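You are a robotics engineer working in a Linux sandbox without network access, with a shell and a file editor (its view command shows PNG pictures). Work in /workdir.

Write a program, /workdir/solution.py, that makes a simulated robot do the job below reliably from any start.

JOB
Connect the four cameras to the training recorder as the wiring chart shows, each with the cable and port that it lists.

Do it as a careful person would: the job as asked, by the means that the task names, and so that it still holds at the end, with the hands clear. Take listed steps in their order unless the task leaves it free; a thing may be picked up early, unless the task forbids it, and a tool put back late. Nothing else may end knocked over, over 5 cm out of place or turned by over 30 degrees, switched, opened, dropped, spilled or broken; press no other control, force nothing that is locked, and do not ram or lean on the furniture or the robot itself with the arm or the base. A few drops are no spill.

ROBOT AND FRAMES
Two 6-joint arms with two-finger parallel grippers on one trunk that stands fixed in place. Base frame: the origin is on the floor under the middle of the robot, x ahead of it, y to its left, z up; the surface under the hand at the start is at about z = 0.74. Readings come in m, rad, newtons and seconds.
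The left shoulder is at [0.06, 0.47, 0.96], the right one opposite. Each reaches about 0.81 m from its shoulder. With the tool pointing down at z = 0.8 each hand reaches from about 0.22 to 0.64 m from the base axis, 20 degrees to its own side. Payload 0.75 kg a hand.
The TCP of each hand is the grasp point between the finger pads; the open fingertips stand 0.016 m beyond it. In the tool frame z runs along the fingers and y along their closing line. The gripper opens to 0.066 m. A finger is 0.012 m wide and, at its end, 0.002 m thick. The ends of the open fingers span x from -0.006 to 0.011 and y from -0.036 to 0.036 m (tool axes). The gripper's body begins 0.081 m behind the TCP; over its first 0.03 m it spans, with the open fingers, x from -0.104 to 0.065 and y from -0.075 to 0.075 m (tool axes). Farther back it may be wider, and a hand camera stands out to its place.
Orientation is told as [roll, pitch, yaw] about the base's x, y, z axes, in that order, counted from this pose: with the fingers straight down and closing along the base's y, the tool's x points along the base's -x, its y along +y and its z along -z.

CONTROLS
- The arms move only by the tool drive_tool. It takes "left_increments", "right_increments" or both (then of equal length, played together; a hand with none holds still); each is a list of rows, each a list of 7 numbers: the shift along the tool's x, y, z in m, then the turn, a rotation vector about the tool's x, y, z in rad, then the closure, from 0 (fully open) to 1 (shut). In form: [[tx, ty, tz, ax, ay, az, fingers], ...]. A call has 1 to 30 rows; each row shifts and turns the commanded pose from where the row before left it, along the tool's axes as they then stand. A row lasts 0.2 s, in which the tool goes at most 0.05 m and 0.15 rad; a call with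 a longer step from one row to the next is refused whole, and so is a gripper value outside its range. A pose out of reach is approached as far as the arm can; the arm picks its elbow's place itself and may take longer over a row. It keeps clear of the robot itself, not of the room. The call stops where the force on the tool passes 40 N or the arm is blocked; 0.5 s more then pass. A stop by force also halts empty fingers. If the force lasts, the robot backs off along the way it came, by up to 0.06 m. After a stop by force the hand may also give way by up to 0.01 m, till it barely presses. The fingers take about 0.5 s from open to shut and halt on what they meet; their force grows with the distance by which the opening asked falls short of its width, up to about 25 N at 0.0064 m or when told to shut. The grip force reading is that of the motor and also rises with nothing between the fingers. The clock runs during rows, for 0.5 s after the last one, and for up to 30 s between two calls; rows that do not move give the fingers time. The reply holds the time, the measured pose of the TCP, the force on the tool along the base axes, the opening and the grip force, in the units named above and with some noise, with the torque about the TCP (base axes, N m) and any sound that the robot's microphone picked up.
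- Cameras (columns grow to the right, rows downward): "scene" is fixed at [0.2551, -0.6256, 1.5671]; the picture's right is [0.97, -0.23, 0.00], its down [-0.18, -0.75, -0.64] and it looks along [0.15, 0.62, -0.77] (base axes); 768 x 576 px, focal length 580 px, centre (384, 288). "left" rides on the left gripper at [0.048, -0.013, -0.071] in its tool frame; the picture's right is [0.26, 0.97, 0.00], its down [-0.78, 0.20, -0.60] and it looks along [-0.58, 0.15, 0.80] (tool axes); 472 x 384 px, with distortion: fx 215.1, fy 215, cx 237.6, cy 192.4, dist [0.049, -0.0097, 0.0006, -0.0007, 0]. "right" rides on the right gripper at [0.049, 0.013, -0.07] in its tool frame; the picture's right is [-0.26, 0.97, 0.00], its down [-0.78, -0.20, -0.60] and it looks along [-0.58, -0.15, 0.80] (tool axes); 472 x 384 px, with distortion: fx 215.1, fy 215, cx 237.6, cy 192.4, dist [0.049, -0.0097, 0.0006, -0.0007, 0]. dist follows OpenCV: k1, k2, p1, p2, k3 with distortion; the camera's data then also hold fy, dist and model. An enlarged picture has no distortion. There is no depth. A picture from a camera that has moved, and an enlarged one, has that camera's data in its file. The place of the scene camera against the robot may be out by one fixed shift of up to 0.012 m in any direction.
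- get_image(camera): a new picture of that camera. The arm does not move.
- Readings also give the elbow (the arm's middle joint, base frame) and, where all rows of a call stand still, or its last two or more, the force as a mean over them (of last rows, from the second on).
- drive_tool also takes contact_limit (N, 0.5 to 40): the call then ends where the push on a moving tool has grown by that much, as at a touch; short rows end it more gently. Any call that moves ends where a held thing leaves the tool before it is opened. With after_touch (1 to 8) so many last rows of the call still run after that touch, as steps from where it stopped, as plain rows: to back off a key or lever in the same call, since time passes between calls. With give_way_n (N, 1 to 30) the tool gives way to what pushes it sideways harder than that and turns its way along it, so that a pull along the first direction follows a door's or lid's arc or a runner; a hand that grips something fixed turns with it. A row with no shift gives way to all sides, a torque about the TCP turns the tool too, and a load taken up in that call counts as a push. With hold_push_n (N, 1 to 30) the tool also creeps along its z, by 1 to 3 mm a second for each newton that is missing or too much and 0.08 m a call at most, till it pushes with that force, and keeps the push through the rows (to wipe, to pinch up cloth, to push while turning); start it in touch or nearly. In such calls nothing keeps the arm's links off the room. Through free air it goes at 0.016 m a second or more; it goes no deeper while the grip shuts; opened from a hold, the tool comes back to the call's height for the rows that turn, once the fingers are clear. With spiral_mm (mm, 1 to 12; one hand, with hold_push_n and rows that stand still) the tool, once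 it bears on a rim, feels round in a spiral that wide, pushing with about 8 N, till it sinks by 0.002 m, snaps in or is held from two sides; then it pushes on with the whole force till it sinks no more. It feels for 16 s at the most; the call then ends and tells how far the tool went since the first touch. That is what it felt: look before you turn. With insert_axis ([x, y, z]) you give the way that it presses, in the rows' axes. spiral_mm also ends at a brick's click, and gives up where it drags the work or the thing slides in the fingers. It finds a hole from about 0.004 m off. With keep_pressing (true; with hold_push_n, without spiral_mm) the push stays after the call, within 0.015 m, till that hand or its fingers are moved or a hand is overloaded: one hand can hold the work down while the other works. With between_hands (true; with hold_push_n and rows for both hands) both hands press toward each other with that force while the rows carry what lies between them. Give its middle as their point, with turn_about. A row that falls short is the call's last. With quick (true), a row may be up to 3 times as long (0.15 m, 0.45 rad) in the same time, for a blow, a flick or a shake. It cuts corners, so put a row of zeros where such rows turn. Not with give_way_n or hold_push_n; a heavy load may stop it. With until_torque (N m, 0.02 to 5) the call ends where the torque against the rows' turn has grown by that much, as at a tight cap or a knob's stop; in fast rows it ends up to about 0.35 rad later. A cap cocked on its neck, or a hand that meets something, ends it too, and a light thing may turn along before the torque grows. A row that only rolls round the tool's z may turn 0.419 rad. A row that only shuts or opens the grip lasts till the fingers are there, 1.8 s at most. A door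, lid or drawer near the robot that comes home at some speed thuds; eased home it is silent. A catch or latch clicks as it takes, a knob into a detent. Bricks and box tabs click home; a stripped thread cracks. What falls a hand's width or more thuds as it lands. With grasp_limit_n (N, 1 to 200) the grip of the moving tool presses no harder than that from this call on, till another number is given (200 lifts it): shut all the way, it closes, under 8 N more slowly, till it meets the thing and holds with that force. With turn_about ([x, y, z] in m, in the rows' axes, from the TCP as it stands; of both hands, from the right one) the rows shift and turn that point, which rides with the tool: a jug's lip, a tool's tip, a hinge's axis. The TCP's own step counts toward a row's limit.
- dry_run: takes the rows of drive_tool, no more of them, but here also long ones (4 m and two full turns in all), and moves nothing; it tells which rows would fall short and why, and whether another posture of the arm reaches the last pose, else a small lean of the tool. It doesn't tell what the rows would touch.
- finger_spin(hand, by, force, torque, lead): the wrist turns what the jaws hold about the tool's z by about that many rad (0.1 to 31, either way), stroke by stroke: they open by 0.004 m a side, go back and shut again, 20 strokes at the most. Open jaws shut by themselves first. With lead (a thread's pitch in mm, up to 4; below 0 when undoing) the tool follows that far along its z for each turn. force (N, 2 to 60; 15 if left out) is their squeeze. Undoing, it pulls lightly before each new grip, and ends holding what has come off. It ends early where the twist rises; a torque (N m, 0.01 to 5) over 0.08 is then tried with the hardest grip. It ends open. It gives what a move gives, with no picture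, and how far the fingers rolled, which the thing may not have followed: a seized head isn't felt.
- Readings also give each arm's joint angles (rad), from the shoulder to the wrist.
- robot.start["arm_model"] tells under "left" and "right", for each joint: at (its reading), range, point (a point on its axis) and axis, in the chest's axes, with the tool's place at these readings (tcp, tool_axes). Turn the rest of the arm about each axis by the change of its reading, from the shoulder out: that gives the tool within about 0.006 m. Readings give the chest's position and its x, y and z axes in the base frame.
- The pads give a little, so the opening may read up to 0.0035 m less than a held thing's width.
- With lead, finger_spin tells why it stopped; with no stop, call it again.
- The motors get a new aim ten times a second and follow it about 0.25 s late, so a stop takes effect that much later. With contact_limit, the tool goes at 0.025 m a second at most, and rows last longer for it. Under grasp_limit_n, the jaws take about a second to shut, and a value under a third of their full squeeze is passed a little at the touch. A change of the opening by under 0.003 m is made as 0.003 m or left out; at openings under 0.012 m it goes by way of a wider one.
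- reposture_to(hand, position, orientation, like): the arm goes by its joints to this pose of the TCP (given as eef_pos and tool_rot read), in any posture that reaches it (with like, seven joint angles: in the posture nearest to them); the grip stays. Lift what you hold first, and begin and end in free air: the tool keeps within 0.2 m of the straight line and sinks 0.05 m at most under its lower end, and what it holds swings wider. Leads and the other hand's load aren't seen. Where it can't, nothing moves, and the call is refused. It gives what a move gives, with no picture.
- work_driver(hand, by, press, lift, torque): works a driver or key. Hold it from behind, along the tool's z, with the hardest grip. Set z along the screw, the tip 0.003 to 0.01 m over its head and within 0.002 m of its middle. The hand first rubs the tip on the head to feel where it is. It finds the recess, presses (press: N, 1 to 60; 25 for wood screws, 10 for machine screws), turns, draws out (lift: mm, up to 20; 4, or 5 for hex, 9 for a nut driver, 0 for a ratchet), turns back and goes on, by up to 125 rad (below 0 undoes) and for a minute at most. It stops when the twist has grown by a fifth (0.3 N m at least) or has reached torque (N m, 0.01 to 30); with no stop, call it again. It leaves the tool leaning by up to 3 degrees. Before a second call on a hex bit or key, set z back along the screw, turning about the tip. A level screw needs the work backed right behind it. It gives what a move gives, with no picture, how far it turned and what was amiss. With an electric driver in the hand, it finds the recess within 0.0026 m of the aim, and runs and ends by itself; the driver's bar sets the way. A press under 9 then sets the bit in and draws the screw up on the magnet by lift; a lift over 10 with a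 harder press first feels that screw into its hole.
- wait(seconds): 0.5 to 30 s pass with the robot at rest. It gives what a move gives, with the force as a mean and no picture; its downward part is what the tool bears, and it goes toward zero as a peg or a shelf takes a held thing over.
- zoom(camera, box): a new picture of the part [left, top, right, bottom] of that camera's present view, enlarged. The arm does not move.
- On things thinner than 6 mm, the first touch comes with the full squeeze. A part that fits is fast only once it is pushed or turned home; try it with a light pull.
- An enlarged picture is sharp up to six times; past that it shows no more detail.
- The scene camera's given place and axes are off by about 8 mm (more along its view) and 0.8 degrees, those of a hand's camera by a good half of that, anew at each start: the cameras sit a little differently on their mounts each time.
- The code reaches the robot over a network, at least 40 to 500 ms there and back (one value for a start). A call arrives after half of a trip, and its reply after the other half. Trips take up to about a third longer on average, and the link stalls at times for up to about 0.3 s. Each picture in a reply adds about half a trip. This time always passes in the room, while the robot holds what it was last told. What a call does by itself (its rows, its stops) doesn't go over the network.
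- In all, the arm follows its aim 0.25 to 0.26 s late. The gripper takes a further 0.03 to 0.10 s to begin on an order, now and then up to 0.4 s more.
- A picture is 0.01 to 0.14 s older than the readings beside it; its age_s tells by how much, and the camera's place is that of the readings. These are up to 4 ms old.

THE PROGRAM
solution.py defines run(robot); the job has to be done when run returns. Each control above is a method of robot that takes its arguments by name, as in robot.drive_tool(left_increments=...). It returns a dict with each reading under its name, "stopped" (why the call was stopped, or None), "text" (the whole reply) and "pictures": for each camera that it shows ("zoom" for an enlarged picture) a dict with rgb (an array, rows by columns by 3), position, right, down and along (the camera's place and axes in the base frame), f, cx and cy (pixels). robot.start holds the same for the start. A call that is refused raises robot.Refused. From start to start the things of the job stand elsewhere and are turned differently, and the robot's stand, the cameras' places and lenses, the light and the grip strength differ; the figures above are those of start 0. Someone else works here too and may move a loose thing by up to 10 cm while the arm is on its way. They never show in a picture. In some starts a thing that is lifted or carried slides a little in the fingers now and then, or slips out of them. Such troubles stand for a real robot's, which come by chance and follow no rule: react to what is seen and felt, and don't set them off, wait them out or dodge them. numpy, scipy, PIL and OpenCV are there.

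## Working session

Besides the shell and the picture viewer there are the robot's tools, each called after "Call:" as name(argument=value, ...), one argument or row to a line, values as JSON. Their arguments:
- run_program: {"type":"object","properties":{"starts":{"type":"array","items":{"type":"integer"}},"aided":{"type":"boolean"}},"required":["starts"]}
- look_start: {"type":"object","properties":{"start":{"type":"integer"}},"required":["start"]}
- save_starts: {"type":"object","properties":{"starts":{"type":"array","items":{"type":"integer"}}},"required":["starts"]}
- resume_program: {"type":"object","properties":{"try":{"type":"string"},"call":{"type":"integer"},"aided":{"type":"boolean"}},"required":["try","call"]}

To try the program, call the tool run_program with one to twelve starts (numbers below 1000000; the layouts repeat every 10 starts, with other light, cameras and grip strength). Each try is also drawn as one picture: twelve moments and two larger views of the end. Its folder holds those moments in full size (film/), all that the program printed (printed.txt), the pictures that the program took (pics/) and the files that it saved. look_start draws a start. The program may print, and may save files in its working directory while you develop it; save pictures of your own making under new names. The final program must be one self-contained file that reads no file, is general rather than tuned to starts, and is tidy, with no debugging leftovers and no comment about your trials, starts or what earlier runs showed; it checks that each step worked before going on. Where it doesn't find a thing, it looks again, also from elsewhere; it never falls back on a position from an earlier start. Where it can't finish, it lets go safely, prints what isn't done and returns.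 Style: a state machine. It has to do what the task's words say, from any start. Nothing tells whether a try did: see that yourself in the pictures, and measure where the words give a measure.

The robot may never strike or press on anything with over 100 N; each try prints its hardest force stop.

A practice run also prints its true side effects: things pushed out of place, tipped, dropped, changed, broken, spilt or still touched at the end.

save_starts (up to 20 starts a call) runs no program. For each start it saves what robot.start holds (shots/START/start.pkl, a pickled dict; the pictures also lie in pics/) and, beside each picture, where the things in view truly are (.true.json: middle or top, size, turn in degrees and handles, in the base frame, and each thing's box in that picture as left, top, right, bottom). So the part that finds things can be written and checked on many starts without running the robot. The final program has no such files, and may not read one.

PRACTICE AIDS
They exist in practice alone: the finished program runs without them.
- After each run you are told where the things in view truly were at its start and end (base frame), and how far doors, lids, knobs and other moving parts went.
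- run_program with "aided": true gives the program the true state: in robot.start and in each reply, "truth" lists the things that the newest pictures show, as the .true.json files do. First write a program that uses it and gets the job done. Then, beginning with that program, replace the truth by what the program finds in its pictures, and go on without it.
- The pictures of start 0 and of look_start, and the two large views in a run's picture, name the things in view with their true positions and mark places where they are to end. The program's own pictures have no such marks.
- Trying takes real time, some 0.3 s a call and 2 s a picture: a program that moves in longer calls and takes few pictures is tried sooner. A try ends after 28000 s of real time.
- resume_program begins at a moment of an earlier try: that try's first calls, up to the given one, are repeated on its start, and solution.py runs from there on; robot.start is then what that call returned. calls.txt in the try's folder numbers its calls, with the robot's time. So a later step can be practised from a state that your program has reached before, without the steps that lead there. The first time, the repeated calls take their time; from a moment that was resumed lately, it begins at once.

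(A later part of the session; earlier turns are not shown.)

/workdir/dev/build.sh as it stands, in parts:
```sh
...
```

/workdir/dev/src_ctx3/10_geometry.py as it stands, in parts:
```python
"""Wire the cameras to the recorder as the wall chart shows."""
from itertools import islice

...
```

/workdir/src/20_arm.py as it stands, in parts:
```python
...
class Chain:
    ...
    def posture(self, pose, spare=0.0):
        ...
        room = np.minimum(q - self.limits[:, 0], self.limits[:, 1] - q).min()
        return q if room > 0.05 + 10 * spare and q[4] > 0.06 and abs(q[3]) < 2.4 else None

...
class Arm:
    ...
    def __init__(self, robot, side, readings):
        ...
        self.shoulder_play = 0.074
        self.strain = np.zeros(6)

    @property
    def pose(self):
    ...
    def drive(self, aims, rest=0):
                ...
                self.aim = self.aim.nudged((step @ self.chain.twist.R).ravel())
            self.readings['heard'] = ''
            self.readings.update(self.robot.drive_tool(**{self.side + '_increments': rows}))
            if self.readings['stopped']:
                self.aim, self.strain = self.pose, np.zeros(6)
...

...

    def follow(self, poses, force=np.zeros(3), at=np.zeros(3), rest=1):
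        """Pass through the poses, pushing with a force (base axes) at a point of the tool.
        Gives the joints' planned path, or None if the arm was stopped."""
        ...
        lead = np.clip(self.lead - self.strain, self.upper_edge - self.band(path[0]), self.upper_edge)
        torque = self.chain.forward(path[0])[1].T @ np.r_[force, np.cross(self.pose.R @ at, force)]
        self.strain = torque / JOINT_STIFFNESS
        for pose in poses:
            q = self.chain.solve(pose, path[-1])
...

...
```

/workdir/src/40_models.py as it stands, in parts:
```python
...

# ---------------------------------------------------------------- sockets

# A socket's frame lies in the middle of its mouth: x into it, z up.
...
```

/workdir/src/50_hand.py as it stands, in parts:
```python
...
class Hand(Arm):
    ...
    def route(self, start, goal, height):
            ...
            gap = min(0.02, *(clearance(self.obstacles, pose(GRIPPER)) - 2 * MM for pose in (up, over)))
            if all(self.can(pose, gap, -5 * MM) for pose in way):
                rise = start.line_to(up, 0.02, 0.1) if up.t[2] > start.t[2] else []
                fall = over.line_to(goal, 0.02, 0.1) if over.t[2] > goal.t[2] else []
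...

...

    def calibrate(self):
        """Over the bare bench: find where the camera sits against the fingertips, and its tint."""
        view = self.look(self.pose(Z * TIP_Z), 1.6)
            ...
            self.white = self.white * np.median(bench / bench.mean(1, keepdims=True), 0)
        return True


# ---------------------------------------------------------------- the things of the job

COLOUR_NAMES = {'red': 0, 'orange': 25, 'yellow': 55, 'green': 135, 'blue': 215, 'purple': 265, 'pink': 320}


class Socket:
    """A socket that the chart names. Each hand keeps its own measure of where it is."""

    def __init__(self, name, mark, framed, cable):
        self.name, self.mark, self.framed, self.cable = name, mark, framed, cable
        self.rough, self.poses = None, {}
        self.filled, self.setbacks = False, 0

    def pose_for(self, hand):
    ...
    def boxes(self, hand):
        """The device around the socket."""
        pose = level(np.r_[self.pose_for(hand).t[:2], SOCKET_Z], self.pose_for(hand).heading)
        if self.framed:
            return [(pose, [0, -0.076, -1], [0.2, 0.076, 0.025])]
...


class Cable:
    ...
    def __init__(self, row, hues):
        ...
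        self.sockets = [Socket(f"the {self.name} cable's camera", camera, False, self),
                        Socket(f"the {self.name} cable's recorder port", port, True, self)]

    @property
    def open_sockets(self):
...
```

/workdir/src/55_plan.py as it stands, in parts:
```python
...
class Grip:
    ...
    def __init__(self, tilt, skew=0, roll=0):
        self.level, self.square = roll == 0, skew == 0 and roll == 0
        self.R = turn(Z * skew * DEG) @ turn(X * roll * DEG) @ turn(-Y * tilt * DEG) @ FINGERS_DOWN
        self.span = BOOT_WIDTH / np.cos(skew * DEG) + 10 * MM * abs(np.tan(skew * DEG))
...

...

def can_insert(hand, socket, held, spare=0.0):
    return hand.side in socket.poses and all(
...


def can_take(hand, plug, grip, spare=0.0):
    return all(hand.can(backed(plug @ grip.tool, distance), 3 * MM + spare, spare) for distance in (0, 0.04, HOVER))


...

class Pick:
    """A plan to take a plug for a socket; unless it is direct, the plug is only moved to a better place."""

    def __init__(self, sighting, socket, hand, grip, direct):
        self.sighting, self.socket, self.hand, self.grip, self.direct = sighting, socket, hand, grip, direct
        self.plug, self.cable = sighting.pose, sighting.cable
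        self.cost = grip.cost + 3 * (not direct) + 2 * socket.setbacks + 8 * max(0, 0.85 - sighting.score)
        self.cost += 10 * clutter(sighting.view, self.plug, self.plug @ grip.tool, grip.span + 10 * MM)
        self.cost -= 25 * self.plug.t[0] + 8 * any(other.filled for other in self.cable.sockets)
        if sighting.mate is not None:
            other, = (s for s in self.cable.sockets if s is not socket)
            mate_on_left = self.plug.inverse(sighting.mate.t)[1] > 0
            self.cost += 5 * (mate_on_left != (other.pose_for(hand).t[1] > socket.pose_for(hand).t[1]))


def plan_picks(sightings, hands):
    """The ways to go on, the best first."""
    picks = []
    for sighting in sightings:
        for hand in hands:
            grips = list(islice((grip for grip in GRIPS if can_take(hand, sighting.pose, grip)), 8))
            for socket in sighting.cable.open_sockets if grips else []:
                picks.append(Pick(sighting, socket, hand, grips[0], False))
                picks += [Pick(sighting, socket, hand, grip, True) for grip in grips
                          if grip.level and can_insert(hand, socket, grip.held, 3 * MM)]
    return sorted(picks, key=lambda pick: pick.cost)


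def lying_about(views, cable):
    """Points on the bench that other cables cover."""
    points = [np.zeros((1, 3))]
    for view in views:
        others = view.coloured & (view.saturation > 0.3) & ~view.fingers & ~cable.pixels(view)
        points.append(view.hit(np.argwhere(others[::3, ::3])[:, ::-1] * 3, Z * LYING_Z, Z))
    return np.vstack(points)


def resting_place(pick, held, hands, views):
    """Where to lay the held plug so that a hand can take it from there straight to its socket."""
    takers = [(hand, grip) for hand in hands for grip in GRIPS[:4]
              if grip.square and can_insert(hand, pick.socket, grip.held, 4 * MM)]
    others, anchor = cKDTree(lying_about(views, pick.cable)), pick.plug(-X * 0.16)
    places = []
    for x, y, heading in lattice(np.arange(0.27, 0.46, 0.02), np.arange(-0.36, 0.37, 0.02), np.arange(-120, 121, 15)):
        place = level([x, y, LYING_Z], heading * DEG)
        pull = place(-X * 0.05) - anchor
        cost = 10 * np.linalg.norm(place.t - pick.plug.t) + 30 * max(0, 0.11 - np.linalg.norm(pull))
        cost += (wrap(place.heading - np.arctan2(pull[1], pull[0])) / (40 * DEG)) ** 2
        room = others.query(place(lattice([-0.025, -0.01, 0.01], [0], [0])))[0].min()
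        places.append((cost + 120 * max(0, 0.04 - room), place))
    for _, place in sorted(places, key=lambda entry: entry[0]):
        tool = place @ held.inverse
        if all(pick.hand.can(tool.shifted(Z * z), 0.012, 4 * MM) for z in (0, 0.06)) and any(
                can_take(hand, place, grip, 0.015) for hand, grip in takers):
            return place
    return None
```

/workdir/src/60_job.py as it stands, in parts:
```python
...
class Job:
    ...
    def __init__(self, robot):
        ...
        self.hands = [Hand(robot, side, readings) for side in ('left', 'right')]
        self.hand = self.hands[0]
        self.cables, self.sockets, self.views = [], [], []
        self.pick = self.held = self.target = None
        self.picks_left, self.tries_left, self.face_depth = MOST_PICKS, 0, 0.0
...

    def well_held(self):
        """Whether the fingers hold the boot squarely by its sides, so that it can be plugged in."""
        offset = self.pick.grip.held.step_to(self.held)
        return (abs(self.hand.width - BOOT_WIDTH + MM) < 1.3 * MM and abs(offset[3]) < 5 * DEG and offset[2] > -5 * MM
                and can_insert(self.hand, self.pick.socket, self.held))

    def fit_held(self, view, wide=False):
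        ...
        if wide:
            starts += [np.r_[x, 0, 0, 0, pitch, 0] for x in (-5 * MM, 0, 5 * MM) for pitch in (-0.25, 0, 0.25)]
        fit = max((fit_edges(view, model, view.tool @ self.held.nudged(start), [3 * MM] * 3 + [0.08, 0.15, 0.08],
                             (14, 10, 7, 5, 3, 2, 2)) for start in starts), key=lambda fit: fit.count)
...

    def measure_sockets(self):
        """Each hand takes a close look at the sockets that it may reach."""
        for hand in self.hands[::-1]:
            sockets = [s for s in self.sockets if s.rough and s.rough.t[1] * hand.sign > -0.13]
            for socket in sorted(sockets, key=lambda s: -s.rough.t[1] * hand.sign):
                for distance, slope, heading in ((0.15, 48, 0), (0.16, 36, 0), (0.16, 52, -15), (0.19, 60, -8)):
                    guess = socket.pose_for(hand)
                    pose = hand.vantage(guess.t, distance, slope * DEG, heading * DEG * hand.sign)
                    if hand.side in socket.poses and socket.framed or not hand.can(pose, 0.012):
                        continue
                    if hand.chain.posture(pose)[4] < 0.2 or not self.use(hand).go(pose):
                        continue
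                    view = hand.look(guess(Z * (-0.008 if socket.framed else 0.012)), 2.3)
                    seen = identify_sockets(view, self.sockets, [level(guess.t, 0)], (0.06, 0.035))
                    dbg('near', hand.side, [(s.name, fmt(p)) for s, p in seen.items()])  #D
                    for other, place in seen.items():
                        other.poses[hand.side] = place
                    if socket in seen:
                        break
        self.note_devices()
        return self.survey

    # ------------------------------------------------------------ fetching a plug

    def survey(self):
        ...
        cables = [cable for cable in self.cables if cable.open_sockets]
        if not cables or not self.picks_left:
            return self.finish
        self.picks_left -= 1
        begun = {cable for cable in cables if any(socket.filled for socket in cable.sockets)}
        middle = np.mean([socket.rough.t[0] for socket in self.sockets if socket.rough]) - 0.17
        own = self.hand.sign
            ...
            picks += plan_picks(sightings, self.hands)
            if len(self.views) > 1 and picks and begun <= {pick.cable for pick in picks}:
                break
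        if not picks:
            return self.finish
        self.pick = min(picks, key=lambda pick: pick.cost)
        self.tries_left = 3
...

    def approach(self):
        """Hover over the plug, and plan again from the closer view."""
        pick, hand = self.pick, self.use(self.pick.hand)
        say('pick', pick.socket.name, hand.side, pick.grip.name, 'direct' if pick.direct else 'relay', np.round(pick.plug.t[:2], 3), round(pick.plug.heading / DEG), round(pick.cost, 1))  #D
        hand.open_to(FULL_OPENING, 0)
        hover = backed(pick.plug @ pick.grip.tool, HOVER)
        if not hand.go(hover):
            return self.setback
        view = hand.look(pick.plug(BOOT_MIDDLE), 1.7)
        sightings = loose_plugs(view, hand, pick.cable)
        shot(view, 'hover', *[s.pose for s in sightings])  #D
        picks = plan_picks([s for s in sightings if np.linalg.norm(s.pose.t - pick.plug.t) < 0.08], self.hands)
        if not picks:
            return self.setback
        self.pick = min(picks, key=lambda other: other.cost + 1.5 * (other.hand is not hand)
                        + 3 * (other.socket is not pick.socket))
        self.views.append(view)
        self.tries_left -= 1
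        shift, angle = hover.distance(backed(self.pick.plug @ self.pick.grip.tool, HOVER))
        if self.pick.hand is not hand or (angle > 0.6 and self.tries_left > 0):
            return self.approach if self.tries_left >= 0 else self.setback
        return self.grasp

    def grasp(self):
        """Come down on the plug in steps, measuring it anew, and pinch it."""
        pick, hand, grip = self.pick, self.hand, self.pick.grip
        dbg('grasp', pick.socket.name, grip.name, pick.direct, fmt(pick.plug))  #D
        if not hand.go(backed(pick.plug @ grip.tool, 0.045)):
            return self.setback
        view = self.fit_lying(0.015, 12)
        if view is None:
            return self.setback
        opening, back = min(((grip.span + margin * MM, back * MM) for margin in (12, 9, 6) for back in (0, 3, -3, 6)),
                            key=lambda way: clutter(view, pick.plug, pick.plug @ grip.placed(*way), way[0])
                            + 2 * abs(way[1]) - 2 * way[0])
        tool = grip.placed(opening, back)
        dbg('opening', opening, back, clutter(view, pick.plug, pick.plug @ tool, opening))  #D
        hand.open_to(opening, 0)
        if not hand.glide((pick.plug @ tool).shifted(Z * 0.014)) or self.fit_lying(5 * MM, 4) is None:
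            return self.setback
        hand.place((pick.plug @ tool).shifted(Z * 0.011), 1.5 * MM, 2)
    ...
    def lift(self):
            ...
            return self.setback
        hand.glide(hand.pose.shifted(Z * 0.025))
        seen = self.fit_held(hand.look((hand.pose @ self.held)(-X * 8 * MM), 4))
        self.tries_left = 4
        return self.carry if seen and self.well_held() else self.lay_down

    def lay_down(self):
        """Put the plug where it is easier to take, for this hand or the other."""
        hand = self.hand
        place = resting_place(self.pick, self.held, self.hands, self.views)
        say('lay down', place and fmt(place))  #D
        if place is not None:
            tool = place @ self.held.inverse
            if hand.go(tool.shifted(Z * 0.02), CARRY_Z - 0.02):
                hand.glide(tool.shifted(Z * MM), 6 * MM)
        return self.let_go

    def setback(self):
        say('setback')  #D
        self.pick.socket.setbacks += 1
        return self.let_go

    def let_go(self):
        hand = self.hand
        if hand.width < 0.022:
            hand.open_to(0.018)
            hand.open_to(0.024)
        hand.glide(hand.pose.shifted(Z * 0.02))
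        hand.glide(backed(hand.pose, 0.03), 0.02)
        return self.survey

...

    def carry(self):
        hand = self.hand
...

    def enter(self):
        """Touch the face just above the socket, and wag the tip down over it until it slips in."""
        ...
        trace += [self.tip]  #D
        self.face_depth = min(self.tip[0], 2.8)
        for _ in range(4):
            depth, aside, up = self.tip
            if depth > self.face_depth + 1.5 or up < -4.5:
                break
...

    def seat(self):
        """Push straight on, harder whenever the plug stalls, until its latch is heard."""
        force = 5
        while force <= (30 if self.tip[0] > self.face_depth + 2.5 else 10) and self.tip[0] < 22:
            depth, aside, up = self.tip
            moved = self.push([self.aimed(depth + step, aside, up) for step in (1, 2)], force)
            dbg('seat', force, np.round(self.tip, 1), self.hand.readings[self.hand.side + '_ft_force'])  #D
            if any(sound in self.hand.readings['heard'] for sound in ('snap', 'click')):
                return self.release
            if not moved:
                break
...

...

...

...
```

```bash
cd /workdir; python3 - <<'EOF' | head -60
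import json,glob,pickle,numpy as np
np.set_printoptions(precision=3,suppress=True,linewidth=200)
for s in range(10):
    st=pickle.load(open(f'shots/{s}/start.pkl','rb'))
    names={}; plugs=[]
    for f in glob.glob(f'shots/{s}/pics/*.true.json'):
        t=json.load(open(f))
        for e in (t if isinstance(t,list) else t.get('things',t)):
            if 'plug' in e['name']: plugs.append((e['name'][0],*e['centre'][:2]))
            if 'cable' in e['name'] or 'plug' in e['name']: continue
            names[e['name']]=e
    print(s,np.round(st['chest position'],3),[(n[:14],e.get('centre',e.get('top'))[:2],e.get('yaw')) for n,e in names.items()][:8], ' '.join(f'{a}{x:.2f},{y:.2f}' for a,x,y in sorted(set(plugs))))
EOF
```

```text
0 [-0.    0.    0.96] [] g0.35,-0.05 g0.40,-0.05 o0.39,0.11 o0.43,0.13 p0.25,-0.06 p0.30,-0.05 r0.26,0.16 r0.30,0.13
1 [ 0.   -0.    0.96] [] g0.29,0.00 g0.34,0.01 o0.30,0.08 o0.34,0.11 p0.21,-0.12 p0.24,-0.14 r0.21,0.15 r0.26,0.15
2 [-0.   -0.    0.96] [] g0.34,-0.09 g0.38,-0.08 o0.41,0.17 o0.41,0.13 p0.21,-0.16 p0.25,-0.14 r0.20,0.15 r0.25,0.14
3 [ 0.   -0.    0.96] [] g0.36,-0.03 g0.40,-0.04 o0.39,0.10 o0.44,0.12 p0.20,-0.07 p0.24,-0.08 r0.22,0.05 r0.27,0.05
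4 [ 0.   -0.    0.96] [] g0.41,-0.06 g0.45,-0.07 o0.39,0.16 o0.44,0.15 p0.24,-0.09 p0.28,-0.09 r0.25,0.07 r0.29,0.06
5 [-0.   -0.    0.96] [] g0.44,-0.04 g0.49,-0.04 o0.40,0.09 o0.45,0.09 p0.35,-0.09 p0.40,-0.10 r0.30,0.17 r0.34,0.16
6 [0.   0.   0.96] [] g0.39,-0.07 g0.42,-0.05 o0.39,0.09 o0.43,0.11 p0.31,0.01 p0.35,-0.01 r0.28,0.18 r0.32,0.16
7 [-0.   -0.    0.96] [] g0.39,-0.04 g0.43,-0.01 o0.38,0.12 o0.43,0.12 p0.23,-0.18 p0.28,-0.18 r0.22,0.08 r0.27,0.07
8 [0.   0.   0.96] [] g0.31,0.00 g0.36,0.00 o0.37,0.20 o0.42,0.19 p0.25,-0.06 p0.30,-0.07 r0.19,0.06 r0.24,0.04
9 [0.   0.   0.96] [] g0.38,-0.15 g0.42,-0.14 o0.38,0.11 o0.42,0.13 p0.29,-0.02 p0.34,-0.03 r0.18,0.15 r0.23,0.15
```

```bash
cd /workdir; cat > /tmp/a.py <<'EOF'
exec(open('/workdir/dev/lib.py').read())
job=snap('027_start0'); h=job.hands[1]; h.chain.twist=Pose()
for x in (0.46,0.49,0.52):
    for tilt in (25,32,40,48):
        print(x,tilt,[int(1e3*np.linalg.norm(at_socket(level([x,y,SOCKET_Z],0),Grip(tilt).held,SEATED_DEPTH)(-Z*WRIST_TO_TCP)-h.chain.shoulder)) for y in (-0.09,-0.05,-0.02,0,0.02,0.05)])
for tilt in (17,25,28,32,40,48):
    g=Grip(tilt); print(tilt,'table clearance',(g.tool(GRIPPER)[:,2]+BOOT_HEIGHT/2)[:-28].min()*1e3, fmt(g.held))
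EOF
python3 /tmp/a.py
```

```text
0.46 25 [484, 516, 540, 557, 574, 600]
0.46 32 [469, 502, 528, 545, 562, 588]
0.46 40 [456, 490, 516, 533, 551, 578]
0.46 48 [446, 480, 507, 524, 542, 570]
0.49 25 [503, 534, 557, 574, 590, 615]
0.49 32 [488, 519, 544, 561, 577, 603]
0.49 40 [473, 506, 531, 548, 565, 591]
0.49 48 [462, 495, 521, 538, 556, 582]
0.52 25 [523, 553, 576, 591, 607, 632]
0.52 32 [507, 538, 561, 578, 594, 619]
0.52 40 [492, 523, 547, 564, 581, 606]
0.52 48 [479, 512, 536, 553, 570, 596]
17 table clearance 64.86441233169899 [-9.   0.  16.7] ypr [180. -17. 180.]
25 table clearance 53.24061319185873 [-8.5  0.  18.9] ypr [180. -25. 180.]
28 table clearance 48.6077187213541 [-8.2  0.  19.7] ypr [180. -28. 180.]
32 table clearance 42.2306420158471 [-7.8  0.  20.8] ypr [180. -32. 180.]
40 table clearance 28.908839469861412 [-6.6  0.  22.7] ypr [180. -40. 180.]
48 table clearance 15.047715881932618 [-5.2  0.  24.3] ypr [180. -48. 180.]
```

```bash
cd /workdir; cp -r src dev/src_ctx4; python3 - <<'EOF'
import re
def sub(f,a,b,n=1):
    s=open(f).read(); assert s.count(a)>=1,(f,a); open(f,'w').write(s.replace(a,b,n))
f='src/20_arm.py'
sub(f,"and q[4] > 0.06 and abs(q[3]) < 2.4 else None","and q[4] > 0.04 and abs(q[3]) < 2.8 else None")
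sub(f,"        self.strain = np.zeros(6)\n\n    @property","        self.strain, self.heard = np.zeros(6), ''\n\n    @property")
sub(f,"""            self.readings['heard'] = ''
            self.readings.update(self.robot.drive_tool(**{self.side + '_increments': rows}))
""","""            reply = self.robot.drive_tool(**{self.side + '_increments': rows})
            self.readings.update(reply)
            self.heard += reply.get('heard') or ''
""")
sub(f,"""    def follow(self, poses, force""","""    def brace(self, force, at):
        \"\"\"Set the joints' strain for a force (base axes) at a point of the tool; gives the Jacobian.\"\"\"
        J = self.chain.forward(self.joints)[1]
        self.strain = J.T @ np.r_[force, np.cross(self.pose.R @ at, force)] / JOINT_STIFFNESS
        return J

    def press(self, force, at):
        \"\"\"Push from where the tool is. The friction of shoulder and elbow would swell
        the force reading past its limit, so those two are not led all the way to their edge.\"\"\"
        q, J = self.joints, self.brace(force, at)
        yielding = np.sign(np.linalg.solve(J, np.r_[force, 0, 0, 0])) * self.band(q) / 2
        yielding[1:3] /= max(1, np.linalg.norm(np.linalg.solve(J.T, yielding * JOINT_STIFFNESS)[:3]) / 9)
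        return self.drive([self.chain.forward(q + self.upper_edge - self.band(q) / 2 + yielding + self.strain)[0]], 1)

    def follow(self, poses, force""")
sub(f,"""        torque = self.chain.forward(path[0])[1].T @ np.r_[force, np.cross(self.pose.R @ at, force)]
        self.strain = torque / JOINT_STIFFNESS
""","""        self.brace(force, at)
""")
sub(f,"""pushing with a force (base axes) at a point of the tool.""","""pushing with a force at a point of the tool.""")
sub(f,"""        return True


# ---------------------------------------------------------------- keeping clear""","""        return True

    def touch_down(self):
        \"\"\"Sink until the fingertips rest on something.\"\"\"
        for _ in range(9):
            start = self.pose
            self.follow([start.shifted(-Z * drop * MM) for drop in (2, 4)], -Z * 2)
            if self.pose.t[2] > start.t[2] - 1.5 * MM:
                break
        self.press(np.zeros(3), np.zeros(3))


# ---------------------------------------------------------------- keeping clear""")

f='src/50_hand.py'
sub(f,"""            if all(self.can(pose, gap, -5 * MM) for pose in way):
""","""            if all(self.can(pose, gap, -5 * MM) for pose in way) and (
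                    np.abs(np.diff([self.chain.posture(pose, -5 * MM) for pose in way], axis=0)) < 1.2).all():
""")
sub(f,"""    def calibrate(self):
""","""    def close_vantages(self, point):
        \"\"\"Poses from which to look closely at a socket there, the best first.\"\"\"
        ways = lattice([0.15, 0.18, 0.21], [48, 40, 32, 56], [0, 15, -15, 30, -30])
        for distance, slope, heading in sorted(ways, key=lambda way: np.abs(way - ways[0]) @ [30, 0.08, 0.06]):
            pose = self.vantage(point, distance, slope * DEG, heading * DEG)
            if self.can(pose, 0.012) and self.chain.posture(pose)[4] > 0.17:
                yield pose

    def calibrate(self):
""")
sub(f,"""        self.filled, self.setbacks = False, 0
""","""        self.filled, self.setbacks = False, {'left': 0, 'right': 0}
""")
sub(f,"""        pose = level(np.r_[self.pose_for(hand).t[:2], SOCKET_Z], self.pose_for(hand).heading)
""","""        pose = self.pose_for(hand)
        if hand.side not in self.poses:
            pose = level(np.r_[pose.t[:2], SOCKET_Z], pose.heading)
""")
sub(f,"""                        Socket(f"the {self.name} cable's recorder port", port, True, self)]
""","""                        Socket(f"the {self.name} cable's recorder port", port, True, self)]
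        self.begun, self.missed = False, []
""")

f='src/40_models.py'
sub(f,"""# ---------------------------------------------------------------- sockets
""","""def trace_cable(view, cable, plug):
    \"\"\"Poses on the cable behind a lying plug, a centimetre apart and facing the way to the plug.\"\"\"
    evidence = plug_evidence(view, cable, view.fingers)
    feeler = lattice(np.arange(-24, 0, 2), [-1.5, 0, 1.5], [0]) * MM
    poses = [plug @ Pose(-X * (BOOT_LENGTH + CONE_LENGTH))]
    while len(poses) < 12:
        ways = [(poses[-1] @ level([0, 0, 0], bend), bend) for bend in np.arange(-32, 33, 4) * DEG]
        score, way = max(((view.read(evidence, view.project(way(feeler)), -1).mean() - 0.2 * abs(bend), way)
                          for way, bend in ways), key=lambda match: match[0])
        if score < -0.2:
            break
        poses.append(way @ Pose(-X * 0.01))
    return poses


# ---------------------------------------------------------------- sockets
""")
EOF
grep -n "heard" runs/027_start0/dbg.txt | head -3; python3 - <<'EOF'
import pickle
s,log,_=pickle.load(open('/workdir/runs/027_start0/log.pkl','rb'))
print([(i+1,e[3]['heard']) for i,e in enumerate(log) if e[3].get('heard')][:20]); print(sum('heard' in e[3] for e in log),len(log))
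s,log,_=pickle.load(open('/workdir/runs/027_start15/log.pkl','rb'))
print([(i+1,e[3]['heard']) for i,e in enumerate(log) if e[3].get('heard')][:20])
EOF
```

```text
89:[118]    [text] heard: snap
128:[175]    [text] heard: snap
190:[267]    [text] heard: snap
[(118, 'snap'), (175, 'snap'), (267, 'snap'), (324, 'snap')]
4 2480
[(91, 'snap'), (252, 'snap'), (289, 'snap'), (443, 'snap')]
```

```bash
cd /workdir; python3 - <<'EOF'
def sub(f,a,b,n=1):
    s=open(f).read(); assert s.count(a)>=1,(f,a); open(f,'w').write(s.replace(a,b,n))
def cut(f,a,b,new):
    s=open(f).read(); i=s.index(a); j=s.index(b,i) if b else len(s); open(f,'w').write(s[:i]+new+s[j:])
f='src/55_plan.py'
sub(f,"        self.level, self.square = roll == 0, skew == 0 and roll == 0\n","        self.tilt, self.level, self.square = tilt, roll == 0, skew == 0 and roll == 0\n")
cut(f,"def can_insert","def can_take",'''def insertion_cost(hand, socket, held, spare=0.0):
    """How awkward it is to plug in with the plug held so; infinite where the hand cannot."""
    if hand.side not in socket.poses:
        return np.inf
    home, before = (at_socket(socket.poses[hand.side], held, depth) for depth in (SEATED_DEPTH, -0.04))
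    if not (hand.can(home, spare / 2 - MM, spare) and hand.can(before, spare, spare)):
        return np.inf
    stretch = np.linalg.norm(home(-Z * WRIST_TO_TCP) - hand.chain.shoulder)
    return (100 * max(0, stretch - 0.545) + 12 * max(0, 0.2 - hand.chain.posture(home)[4])
            + 2 * socket.setbacks[hand.side])


def inserters(socket, hands):
    """The hands and square grips that serve for a socket, with how much worse each is than the best."""
    costs = {(hand, grip): insertion_cost(hand, socket, grip.held, 3 * MM) + grip.cost
             for hand in hands for grip in GRIPS if grip.square}
    return {way: cost - min(costs.values()) for way, cost in costs.items() if cost < np.inf}


''')
cut(f,"class Pick:","def lying_about",'''class Pick:
    """A plan to take a plug for a socket: by its boot, or by its cable so many centimetres behind it (tail).
    Unless the plan is direct, the plug is only moved to a better place."""

    def __init__(self, sighting, socket, hand, grip, spot, tail, insertion=None):
        self.socket, self.hand, self.grip, self.spot, self.tail = socket, hand, grip, spot, tail
        self.plug, self.cable, self.direct = sighting.pose, sighting.cable, insertion is not None
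        self.cost = grip.cost + (insertion if self.direct else 3 + 2 * self.cable.relays) + (tail and 4 + tail / 4)
        self.cost += 3 * sum(way == tail and np.linalg.norm(place - self.plug.t) < 0.045
                             for place, way in self.cable.missed)
        self.cost += 10 * clutter(sighting.view, spot, spot @ grip.tool, grip.span + 10 * MM)
        self.cost += 8 * max(0, 0.85 - sighting.score) + sum(socket.setbacks.values()) + 2 * socket.framed
        self.cost -= 25 * self.plug.t[0] + 12 * self.cable.begun
        if sighting.mate is not None:
            other, = (s for s in self.cable.sockets if s is not socket)
            mate_on_left = self.plug.inverse(sighting.mate.t)[1] > 0
            self.cost += 5 * (mate_on_left != (other.pose_for(hand).t[1] > socket.pose_for(hand).t[1]))


def plan_picks(sightings, hands):
    """All ways to go on with those plugs."""
    picks = []
    for sighting in sightings:
        trail = trace_cable(sighting.view, sighting.cable, sighting.pose)
        spots = {0: sighting.pose, **{tail: trail[tail] @ Pose(-BOOT_MIDDLE) for tail in (1, 4, 8) if tail < len(trail)}}
        ways = {socket: inserters(socket, hands) for socket in sighting.cable.open_sockets}
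        for (tail, spot), hand in product(spots.items(), hands):
            if np.linalg.norm(spot.t - hand.chain.shoulder) > LONGEST_REACH + WRIST_TO_TCP * 0.75:
                continue
            grips = list(islice((grip for grip in GRIPS if can_take(hand, spot, grip)), 1 if tail else 10))
            for socket, grip in product(ways, grips):
                if grip is grips[0] and ways[socket]:
                    picks.append(Pick(sighting, socket, hand, grip, spot, tail))
                picks += [Pick(sighting, socket, hand, grip, spot, tail, cost - square.cost)
                          for (inserter, square), cost in ways[socket].items()
                          if inserter is hand and square.tilt == grip.tilt and grip.level and not tail]
    return picks


''')
cut(f,"def resting_place",None,'''def resting_place(pick, held, hands, views):
    """Where to lay the held plug so that a hand can take it from there straight to its socket."""
    takers = [way for way, cost in inserters(pick.socket, hands).items() if cost < 1.2]
    others, anchor = cKDTree(lying_about(views, pick.cable)), pick.plug(-X * 0.16)
    places = []
    for x, y, heading in lattice(np.arange(0.27, 0.46, 0.02), np.arange(-0.36, 0.37, 0.02), np.arange(-120, 121, 15)):
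        place = level([x, y, LYING_Z], heading * DEG)
        pull, shift = place(-X * 0.05) - anchor, np.linalg.norm(place.t - pick.plug.t)
        cost = 10 * abs(shift - 0.05) + 30 * max(0, 0.11 - np.linalg.norm(pull))
        cost += (wrap(place.heading - np.arctan2(pull[1], pull[0])) / (40 * DEG)) ** 2
        room = others.query(place(lattice([-0.025, -0.01, 0.01], [0], [0])))[0].min()
        places.append((cost + 120 * max(0, 0.04 - room), place))
    for _, place in sorted(places, key=lambda entry: entry[0]):
        tool = place @ held.inverse
        if all(pick.hand.can(tool.shifted(Z * z), 0.012, 4 * MM) for z in (0, 0.06)) and any(
                can_take(hand, place, grip, 0.015) for hand, grip in takers):
            return place
    return pick.plug
''')
sub('src/10_geometry.py',"import islice","import islice, product")
sub('src/50_hand.py',"self.begun, self.missed = False, []","self.begun, self.relays, self.missed = False, 0, []")

f='src/60_job.py'
sub(f,"""offset[2] > -5 * MM
                and can_insert(self.hand, self.pick.socket, self.held))""","""offset[2] > -4 * MM
                and insertion_cost(self.hand, self.pick.socket, self.held) < np.inf)""")
sub(f,"""            starts += [np.r_[x, 0, 0, 0, pitch, 0] for x in (-5 * MM, 0, 5 * MM) for pitch in (-0.25, 0, 0.25)]
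""","""            starts += [np.r_[x, 0, 0, 0, pitch, 0] for x in (-5 * MM, 0, 5 * MM) for pitch in (-0.25, 0, 0.25, 0.5)]
""")
sub(f,"""    def well_held(self):""","""    def shove(self, way, limit, done):
        \"\"\"Work the plug inward (way 1) or outward (-1) until done(): along a line while it slides,
        and by more and more force, up to limit(), where it stalls.\"\"\"
        force, sliding = 0, True
        for _ in range(20):
            depth, aside, up = self.tip
            force = 5 if sliding else force + 3
            if done() or force > limit():
                break
            if sliding:
                self.push([self.aimed(depth + way * step, aside, up) for step in (1, 2)], way * force)
            else:
                self.hand.press(self.target.R @ X * way * force, self.held(NOSE_TIP))
            dbg('shove', way * force, sliding, np.round(self.tip, 1), self.hand.readings[self.hand.side + '_ft_force'])  #D
            sliding = way * (self.tip[0] - depth) > 1.3 and (sliding or self.tip[0] < self.face_depth + 7)
        self.hand.press(np.zeros(3), np.zeros(3))
        return done()

    def well_held(self):""")
cut(f,"    def measure_sockets","    # ------------------------------------------------------------ fetching",'''    def measure_sockets(self):
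        """Each hand takes a close look at the sockets that it may reach."""
        for hand in self.hands[::-1]:
            sockets = [s for s in self.sockets if s.rough and s.rough.t[1] * hand.sign > -0.1]
            for socket in sorted(sockets, key=lambda s: -s.rough.t[1] * hand.sign):
                guess = socket.pose_for(hand)
                for pose in islice(hand.close_vantages(guess.t), 0, 12, 3):
                    if hand.side in socket.poses and socket.framed or not self.use(hand).go(pose):
                        continue
                    view = hand.look(guess(Z * (-0.008 if socket.framed else 0.012)), 2.3)
                    seen = identify_sockets(view, self.sockets, [level(guess.t, 0)], (0.06, 0.035))
                    dbg('near', hand.side, [(s.name, fmt(p)) for s, p in seen.items()])  #D
                    for other, place in seen.items():
                        other.poses[hand.side] = place
                    if socket in seen:
                        break
        self.note_devices()
        return self.survey

''')
sub(f,"""        if not cables or not self.picks_left:
            return self.finish
        self.picks_left -= 1
        begun = {cable for cable in cables if any(socket.filled for socket in cable.sockets)}
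""","""        if self.hand.readings['time_s'] > globals().get('TIME_CAP', 1400): return self.finish  #D
        if not cables or self.picks_left <= 0:
            return self.inspect
        self.picks_left -= 1
""")
sub(f,"""            if len(self.views) > 1 and picks and begun <= {pick.cable for pick in picks}:
                break
        if not picks:
            return self.finish
""","""            unseen = [cable for cable in cables if cable.begun and all(pick.cable is not cable for pick in picks)]
            if len(self.views) > 1 and picks and not unseen:
                break
        else:
            for cable in cables:
                cable.begun = False
        if not picks:
            self.picks_left -= 10
            return self.survey
""")
cut(f,"    def approach","    def grasp",'''    def approach(self):
        """Hover over the plug, and plan again from the closer view."""
        pick, hand = self.pick, self.use(self.pick.hand)
        say('pick', pick.socket.name, hand.side, pick.grip.name, 'direct' if pick.direct else f'relay{pick.tail}', np.round(pick.plug.t[:2], 3), round(pick.plug.heading / DEG), round(pick.cost, 1))  #D
        hand.open_to(FULL_OPENING, 0)
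        if not hand.go(pick.hover):
            return self.setback
        view = hand.look((pick.plug(BOOT_MIDDLE) + pick.spot(BOOT_MIDDLE)) / 2, 1.7)
        sightings = loose_plugs(view, hand, pick.cable)
        shot(view, 'hover', *[s.pose for s in sightings])  #D
        picks = plan_picks([s for s in sightings if np.linalg.norm(s.pose.t - pick.plug.t) < 0.08], self.hands)
        if not picks:
            return self.setback
        self.pick = min(picks, key=lambda other: other.cost + 1.5 * (other.hand is not hand)
                        + 3 * (other.socket is not pick.socket))
        self.views.append(view)
        self.tries_left -= 1
        shift, angle = pick.hover.distance(self.pick.hover)
        if self.pick.hand is not hand or ((angle > 0.6 or shift > 0.06) and self.tries_left > 0):
            return self.approach if self.tries_left >= 0 else self.setback
        return self.tug if self.pick.tail else self.grasp

    def tug(self):
        """Pinch the cable behind a plug that cannot be taken itself."""
        pick, hand = self.pick, self.hand
        tool = pick.spot @ pick.grip.placed(0.018)
        say('tug', pick.tail, pick.grip.name, fmt(pick.spot))  #D
        hand.open_to(0.018, 0)
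        if not hand.go(tool.shifted(Z * 0.015)):
            return self.setback
        shot(hand.look(pick.spot.t, 2), 'tug', pick.spot)  #D
        hand.touch_down()
        hand.open_to(0, 5)
        self.held = tool.inverse @ pick.plug
        dbg('tug width', hand.width, np.round(hand.pose.step_to(tool) * 1e3, 1))  #D
        if hand.width < 2 * MM:
            return self.setback
        hand.glide(hand.pose.shifted(Z * 0.025))
        return self.lay_down

''')
sub(f,"""        hand.glide(hand.pose.shifted(Z * 0.025))
        seen =""","""        self.pick.cable.begun = True
        hand.glide(hand.pose.shifted(Z * 0.025))
        seen =""")
sub(f,"return self.carry if seen and self.well_held() else self.lay_down","return self.carry if seen and self.pick.direct and self.well_held() else self.lay_down")
cut(f,"    def lay_down","    def let_go",'''    def lay_down(self):
        """Put the plug where it is easier to take, for this hand or the other."""
        hand = self.hand
        self.pick.cable.relays += 1
        place = resting_place(self.pick, self.held, self.hands, self.views)
        say('lay down', 'back' if place is self.pick.plug else '', fmt(place))  #D
        tool = place @ self.held.inverse
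        if hand.go(tool.shifted(Z * 0.02), CARRY_Z - 0.02):
            hand.glide(tool.shifted(Z * MM), 6 * MM)
        return self.setback if place is self.pick.plug else self.let_go

    def setback(self):
        """Take note of a way that did not work."""
        say('setback')  #D
        self.pick.cable.missed.append((self.pick.plug.t, self.pick.tail))
        return self.let_go

    def give_up(self):
        """This hand does not get the plug in as it holds it now."""
        say('give up')  #D
        self.pick.socket.setbacks[self.hand.side] += 1
        return self.lay_down

''')
s=open(f).read(); i=s.index("    def carry"); j=s.index("    def enter")
s=s[:i]+s[i:j].replace("self.lay_down","self.give_up")+s[j:]; open(f,'w').write(s)
sub(f,"""        hand = self.hand
        hand.move([self.aimed(-8""","""        hand = self.hand
        hand.heard, self.face_depth = '', 0.0
        hand.move([self.aimed(-8""")
sub(f,"self.face_depth = min(self.tip[0], 2.8)","self.face_depth = np.clip(self.tip[0], 0.3, 2.8)")
sub(f,"if depth > self.face_depth + 1.5 or up < -4.5:","if depth > self.face_depth + (1.5 if up < 2.5 else 4) or up < -4.5:")
cut(f,"    def seat","    def finish",'''    def seat(self):
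        """Push straight on until the latch is heard; hard only where the plug is well in."""
        home = self.shove(1, lambda: np.clip(3 * (self.tip[0] - self.face_depth), 8, 30) * (self.tip[0] < 24),
                          lambda: 'snap' in self.hand.heard or 'click' in self.hand.heard)
        return self.release if home else self.withdraw

    def withdraw(self):
        """Draw the plug back for another try."""
        hand = self.hand
        say('not home', np.round(self.tip, 1))  #D
        shot(hand.look(self.target.t, 4), 'stuck', hand.pose @ self.held, socket=self.target)  #D
        if not self.shove(-1, lambda: 30, lambda: self.tip[0] < self.face_depth + 2):
            self.tries_left -= 1
            return self.seat if self.tries_left > 0 else self.setback
        hand.follow(hand.pose.line_to(self.aimed(-12, *self.tip[1:]), 4 * MM, 0.1))
        return self.align if self.tries_left > 0 else self.give_up

    def release(self):
        hand, socket = self.hand, self.pick.socket
        say('home', socket.name, np.round(self.tip, 1), 'face', round(self.face_depth, 1))  #D
        socket.filled, socket.cable.relays, socket.poses[hand.side] = True, 0, self.target
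        hand.open_to(0.024)
        hand.follow(hand.pose.line_to(backed(hand.pose, 0.03), 0.01, 0.1) + [backed(hand.pose, 0.05), backed(hand.pose, 0.07)])
        return self.survey

    # ------------------------------------------------------------ ending

    def inspect(self):
        """See that every plug is still in its socket."""
        unchecked = [socket for socket in self.sockets if socket.filled]
        for socket in sorted(unchecked, key=lambda s: -s.rough.t[1] * self.hand.sign):
            hand = max((h for h in self.hands if h.side in socket.poses), key=lambda h: h.sign * socket.rough.t[1])
            for pose in islice(hand.close_vantages(socket.poses[hand.side].t), 0, 12, 3):
                if socket in unchecked and self.use(hand).go(pose):
                    hand.open_to(FULL_OPENING)
                    view = hand.look(socket.poses[hand.side](BOOT_MIDDLE), 2.0)
                    shot(view, 'inspect', socket.poses[hand.side])  #D
                    unchecked = [other for other in unchecked if not shows_plug(view, hand, other)]
        for socket in unchecked:
            say('unplugged', socket.name)  #D
            socket.filled = False
        return self.survey if unchecked and self.picks_left > 0 else self.finish

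''')
f='src/55_plan.py'
sub(f,"""class Pick:""",'''def shows_plug(view, hand, socket):
    """Whether the picture shows the cable's plug standing in the socket."""
    pose = socket.poses.get(hand.side)
    if pose is None or not view.inside(view.project(pose(BOOT))).all():
        return False
    score = match_plug(view, plug_evidence(view, socket.cable, view.fingers), pose, 0.012)[0]
    dbg('shows', socket.name, round(score, 2))  #D
    return score > 0.5


class Pick:''')
sub(f,"""        self.cost = grip.cost + (insertion""","""        self.hover = backed(spot @ grip.tool, HOVER)
        self.cost = grip.cost + (insertion""")
EOF
cat > /tmp/a.py <<'EOF'
exec(open('/workdir/dev/lib.py').read())
import time
for run in ('027_start0','027_start15'):
    job=snap(run)
    for s in job.sockets: s.setbacks={'left':0,'right':0}
    job.note_devices()
    for s in job.sockets:
        print(s.name,{(h.side[0],g.tilt):round(float(c),1) for (h,g),c in inserters(s,job.hands).items()})
        for h in job.hands:
            if s.rough.t[1]*h.sign>-0.1 and not s.framed: print('     ',h.side,fmt(s.rough),len(list(h.close_vantages(s.rough.t))), [round(float(h.chain.posture(p)[4]),2) for p in islice(h.close_vantages(s.rough.t),0,12,3)])
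EOF
python3 /tmp/a.py | cut -c1-220
```

```text
the purple cable's camera {('r', 25): 0.0, ('r', 32): 0.2}
      right [ 470.8 -409.6  758.1] ypr [-0.6 -0.3  0.2] 28 [0.34, 0.31, 0.36, 0.47]
the purple cable's recorder port {('l', 25): 3.3, ('l', 32): 2.7, ('l', 40): 2.3, ('r', 25): 0.0, ('r', 32): 0.6, ('r', 17): 1.7, ('r', 40): 1.2, ('r', 8): 4.5}
the orange cable's camera {('r', 25): 0.0, ('r', 32): 0.6, ('r', 40): 1.2}
      right [ 469.7 -268.3  761.1] ypr [-0.  -0.5  0.6] 32 [0.45, 0.28, 0.17, 0.66]
the orange cable's recorder port {('r', 25): 0.0, ('r', 32): 0.6, ('r', 17): 0.7, ('r', 40): 1.2, ('r', 8): 1.4}
the green cable's camera {('l', 25): 0.0, ('l', 32): 0.6, ('l', 40): 1.2}
      left [461.8 179.5 772.5] ypr [-0.9 -1.5 -0.5] 34 [0.58, 0.81, 0.36, 0.51]
the green cable's recorder port {('l', 25): 0.0, ('l', 32): 0.1, ('l', 17): 2.3, ('l', 40): 0.8, ('l', 8): 5.1, ('r', 25): 2.0, ('r', 32): 1.4, ('r', 17): 4.1, ('r', 40): 0.9}
the red cable's camera {('l', 25): 0.0, ('l', 32): 0.6, ('l', 40): 1.2}
      left [470.8 317.1 766.6] ypr [-0.3 -0.4 -0. ] 25 [0.32, 0.56, 0.62, 0.77]
the red cable's recorder port {('r', 25): 0.0, ('r', 32): 0.6, ('r', 17): 0.7, ('r', 40): 1.2, ('r', 8): 1.8}
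the purple cable's camera {}
      right [ 500.3 -373.3  754.4] ypr [-0.7  0.2  1.3] 36 [0.33, 0.33, 0.59, 0.31]
the purple cable's recorder port {('l', 25): 1.2, ('l', 32): 0.3, ('l', 17): 3.7, ('l', 40): 0.0, ('r', 40): 3.5}
the orange cable's camera {('r', 25): 0.0, ('r', 32): 0.6, ('r', 40): 1.2}
      right [ 508.2 -237.4  756.2] ypr [-1.1  0.4  1.3] 44 [0.4, 0.19, 0.66, 0.67]
the orange cable's recorder port {('r', 25): 0.0, ('r', 32): 0.3, ('r', 17): 2.5, ('r', 40): 1.0, ('r', 8): 5.5}
the green cable's camera {('l', 25): 0.0, ('l', 32): 0.6, ('l', 40): 1.2}
      left [530.4 217.8 781.7] ypr [-1.2 -1.3  0.9] 19 [0.52, 0.57, 0.22, 0.35]
the green cable's recorder port {('l', 25): 0.0, ('l', 32): 0.6, ('l', 17): 2.0, ('l', 40): 1.2, ('l', 8): 5.1}
the red cable's camera {}
      left [542.8 357.8 782.3] ypr [-0.5 -0.6  0.8] 35 [0.24, 0.48, 0.49, 0.6]
the red cable's recorder port {('l', 32): 2.6, ('l', 40): 1.9, ('r', 25): 1.4, ('r', 32): 0.6, ('r', 40): 0.0}
```

```bash
cd /workdir; python3 - <<'EOF'
f='src/60_job.py'; s=open(f).read()
s=s.replace("                        other.poses[hand.side] = place\n","                        other.rough, other.poses[hand.side] = other.rough or place, place\n")
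open(f,'w').write(s)
EOF
dev/build.sh; python3 -m pyflakes solution.py 2>/dev/null | head
```

```text
(no output)
```

Call:
run_program(
  starts=[0,15],
)

```text
start 0: the program ran to its end; ended at 1412 s after 921 calls; force stops 8, the hardest at 45 N; side effects: none; picture: runs/028_start0/film.png
truly, at the start (base frame, m): red network cable middle [0.344, 0.314, 0.743]; red plug middle [0.255, 0.158, 0.745], turned 163.0 degrees; red plug middle [0.3, 0.13, 0.745], turned 163.0 degrees; green network cable middle [0.372, -0.231, 0.743]; green plug middle [0.349, -0.048, 0.745], turned -2.0 degrees; green plug middle [0.397, -0.049, 0.745], turned -2.0 degrees; orange network cable middle [0.412, 0.3, 0.745]; orange plug middle [0.391, 0.109, 0.745], turned 179.0 degrees; orange plug middle [0.431, 0.128, 0.745], turned 174.0 degrees; purple network cable middle [0.288, -0.235, 0.743]; purple plug middle [0.254, -0.055, 0.745], turned 4.0 degrees; purple plug middle [0.302, -0.051, 0.745], turned 4.0 degrees
truly, at the end (base frame, m): red network cable middle [0.311, 0.14, 0.753]; red plug middle [0.457, -0.058, 0.772], turned -89.0 degrees; red plug middle [0.457, 0.329, 0.772], turned -88.0 degrees; green network cable middle [0.37, -0.23, 0.743]; green plug middle [0.33, -0.045, 0.745], turned 8.0 degrees; green plug middle [0.386, -0.051, 0.745], turned 2.0 degrees; orange network cable middle [0.281, -0.149, 0.754]; orange plug middle [0.456, -0.275, 0.772], turned -91.0 degrees; orange plug middle [0.429, 0.011, 0.755], turned -64.0 degrees; purple network cable middle [0.308, -0.204, 0.752]; purple plug middle [0.456, -0.022, 0.772], turned -90.0 degrees; purple plug middle [0.457, -0.409, 0.772], turned -92.0 degrees
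Not done: the orange cable's recorder port is not connected.
Not done: the green cable's camera is not connected.
Not done: the green cable's recorder port is not connected.

start 15: the program ran to its end; ended at 1421 s after 910 calls; force stops 23, the hardest at 40 N; side effects: none; picture: runs/028_start15/film.png
truly, at the start (base frame, m): red network cable middle [0.364, 0.34, 0.743]; red plug middle [0.297, 0.169, 0.745], turned 166.0 degrees; red plug middle [0.344, 0.157, 0.745], turned 166.0 degrees; green network cable middle [0.455, -0.222, 0.743]; green plug middle [0.439, -0.039, 0.745], turned -3.0 degrees; green plug middle [0.487, -0.041, 0.745], turned -3.0 degrees; orange network cable middle [0.447, 0.273, 0.743]; orange plug middle [0.401, 0.094, 0.745], turned 173.0 degrees; orange plug middle [0.448, 0.088, 0.745], turned 173.0 degrees; purple network cable middle [0.325, -0.27, 0.743]; purple plug middle [0.35, -0.088, 0.745], turned -16.0 degrees; purple plug middle [0.397, -0.101, 0.745], turned -16.0 degrees
truly, at the end (base frame, m): red network cable middle [0.256, 0.247, 0.745]; red plug middle [0.283, 0.067, 0.757], turned -176.0 degrees; red plug middle [0.27, 0.067, 0.745], turned -172.0 degrees; green network cable middle [0.258, -0.013, 0.742]; green plug middle [0.364, 0.158, 0.745], turned -35.0 degrees; green plug middle [0.441, 0.022, 0.745], turned -71.0 degrees; orange network cable middle [0.448, 0.273, 0.743]; orange plug middle [0.401, 0.095, 0.745], turned 171.0 degrees; orange plug middle [0.448, 0.089, 0.745], turned 173.0 degrees; purple network cable middle [0.342, -0.417, 0.752]; purple plug middle [0.502, -0.361, 0.771], turned -88.0 degrees; purple plug middle [0.492, -0.327, 0.766],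 turned -12.0 degrees
Not done: the purple cable's recorder port is not connected.
Not done: the orange cable's camera is not connected.
Not done: the orange cable's recorder port is not connected.
Not done: the green cable's camera is not connected.
Not done: the green cable's recorder port is not connected.
Not done: the red cable's camera is not connected.
Not done: the red cable's recorder port is not connected.
```

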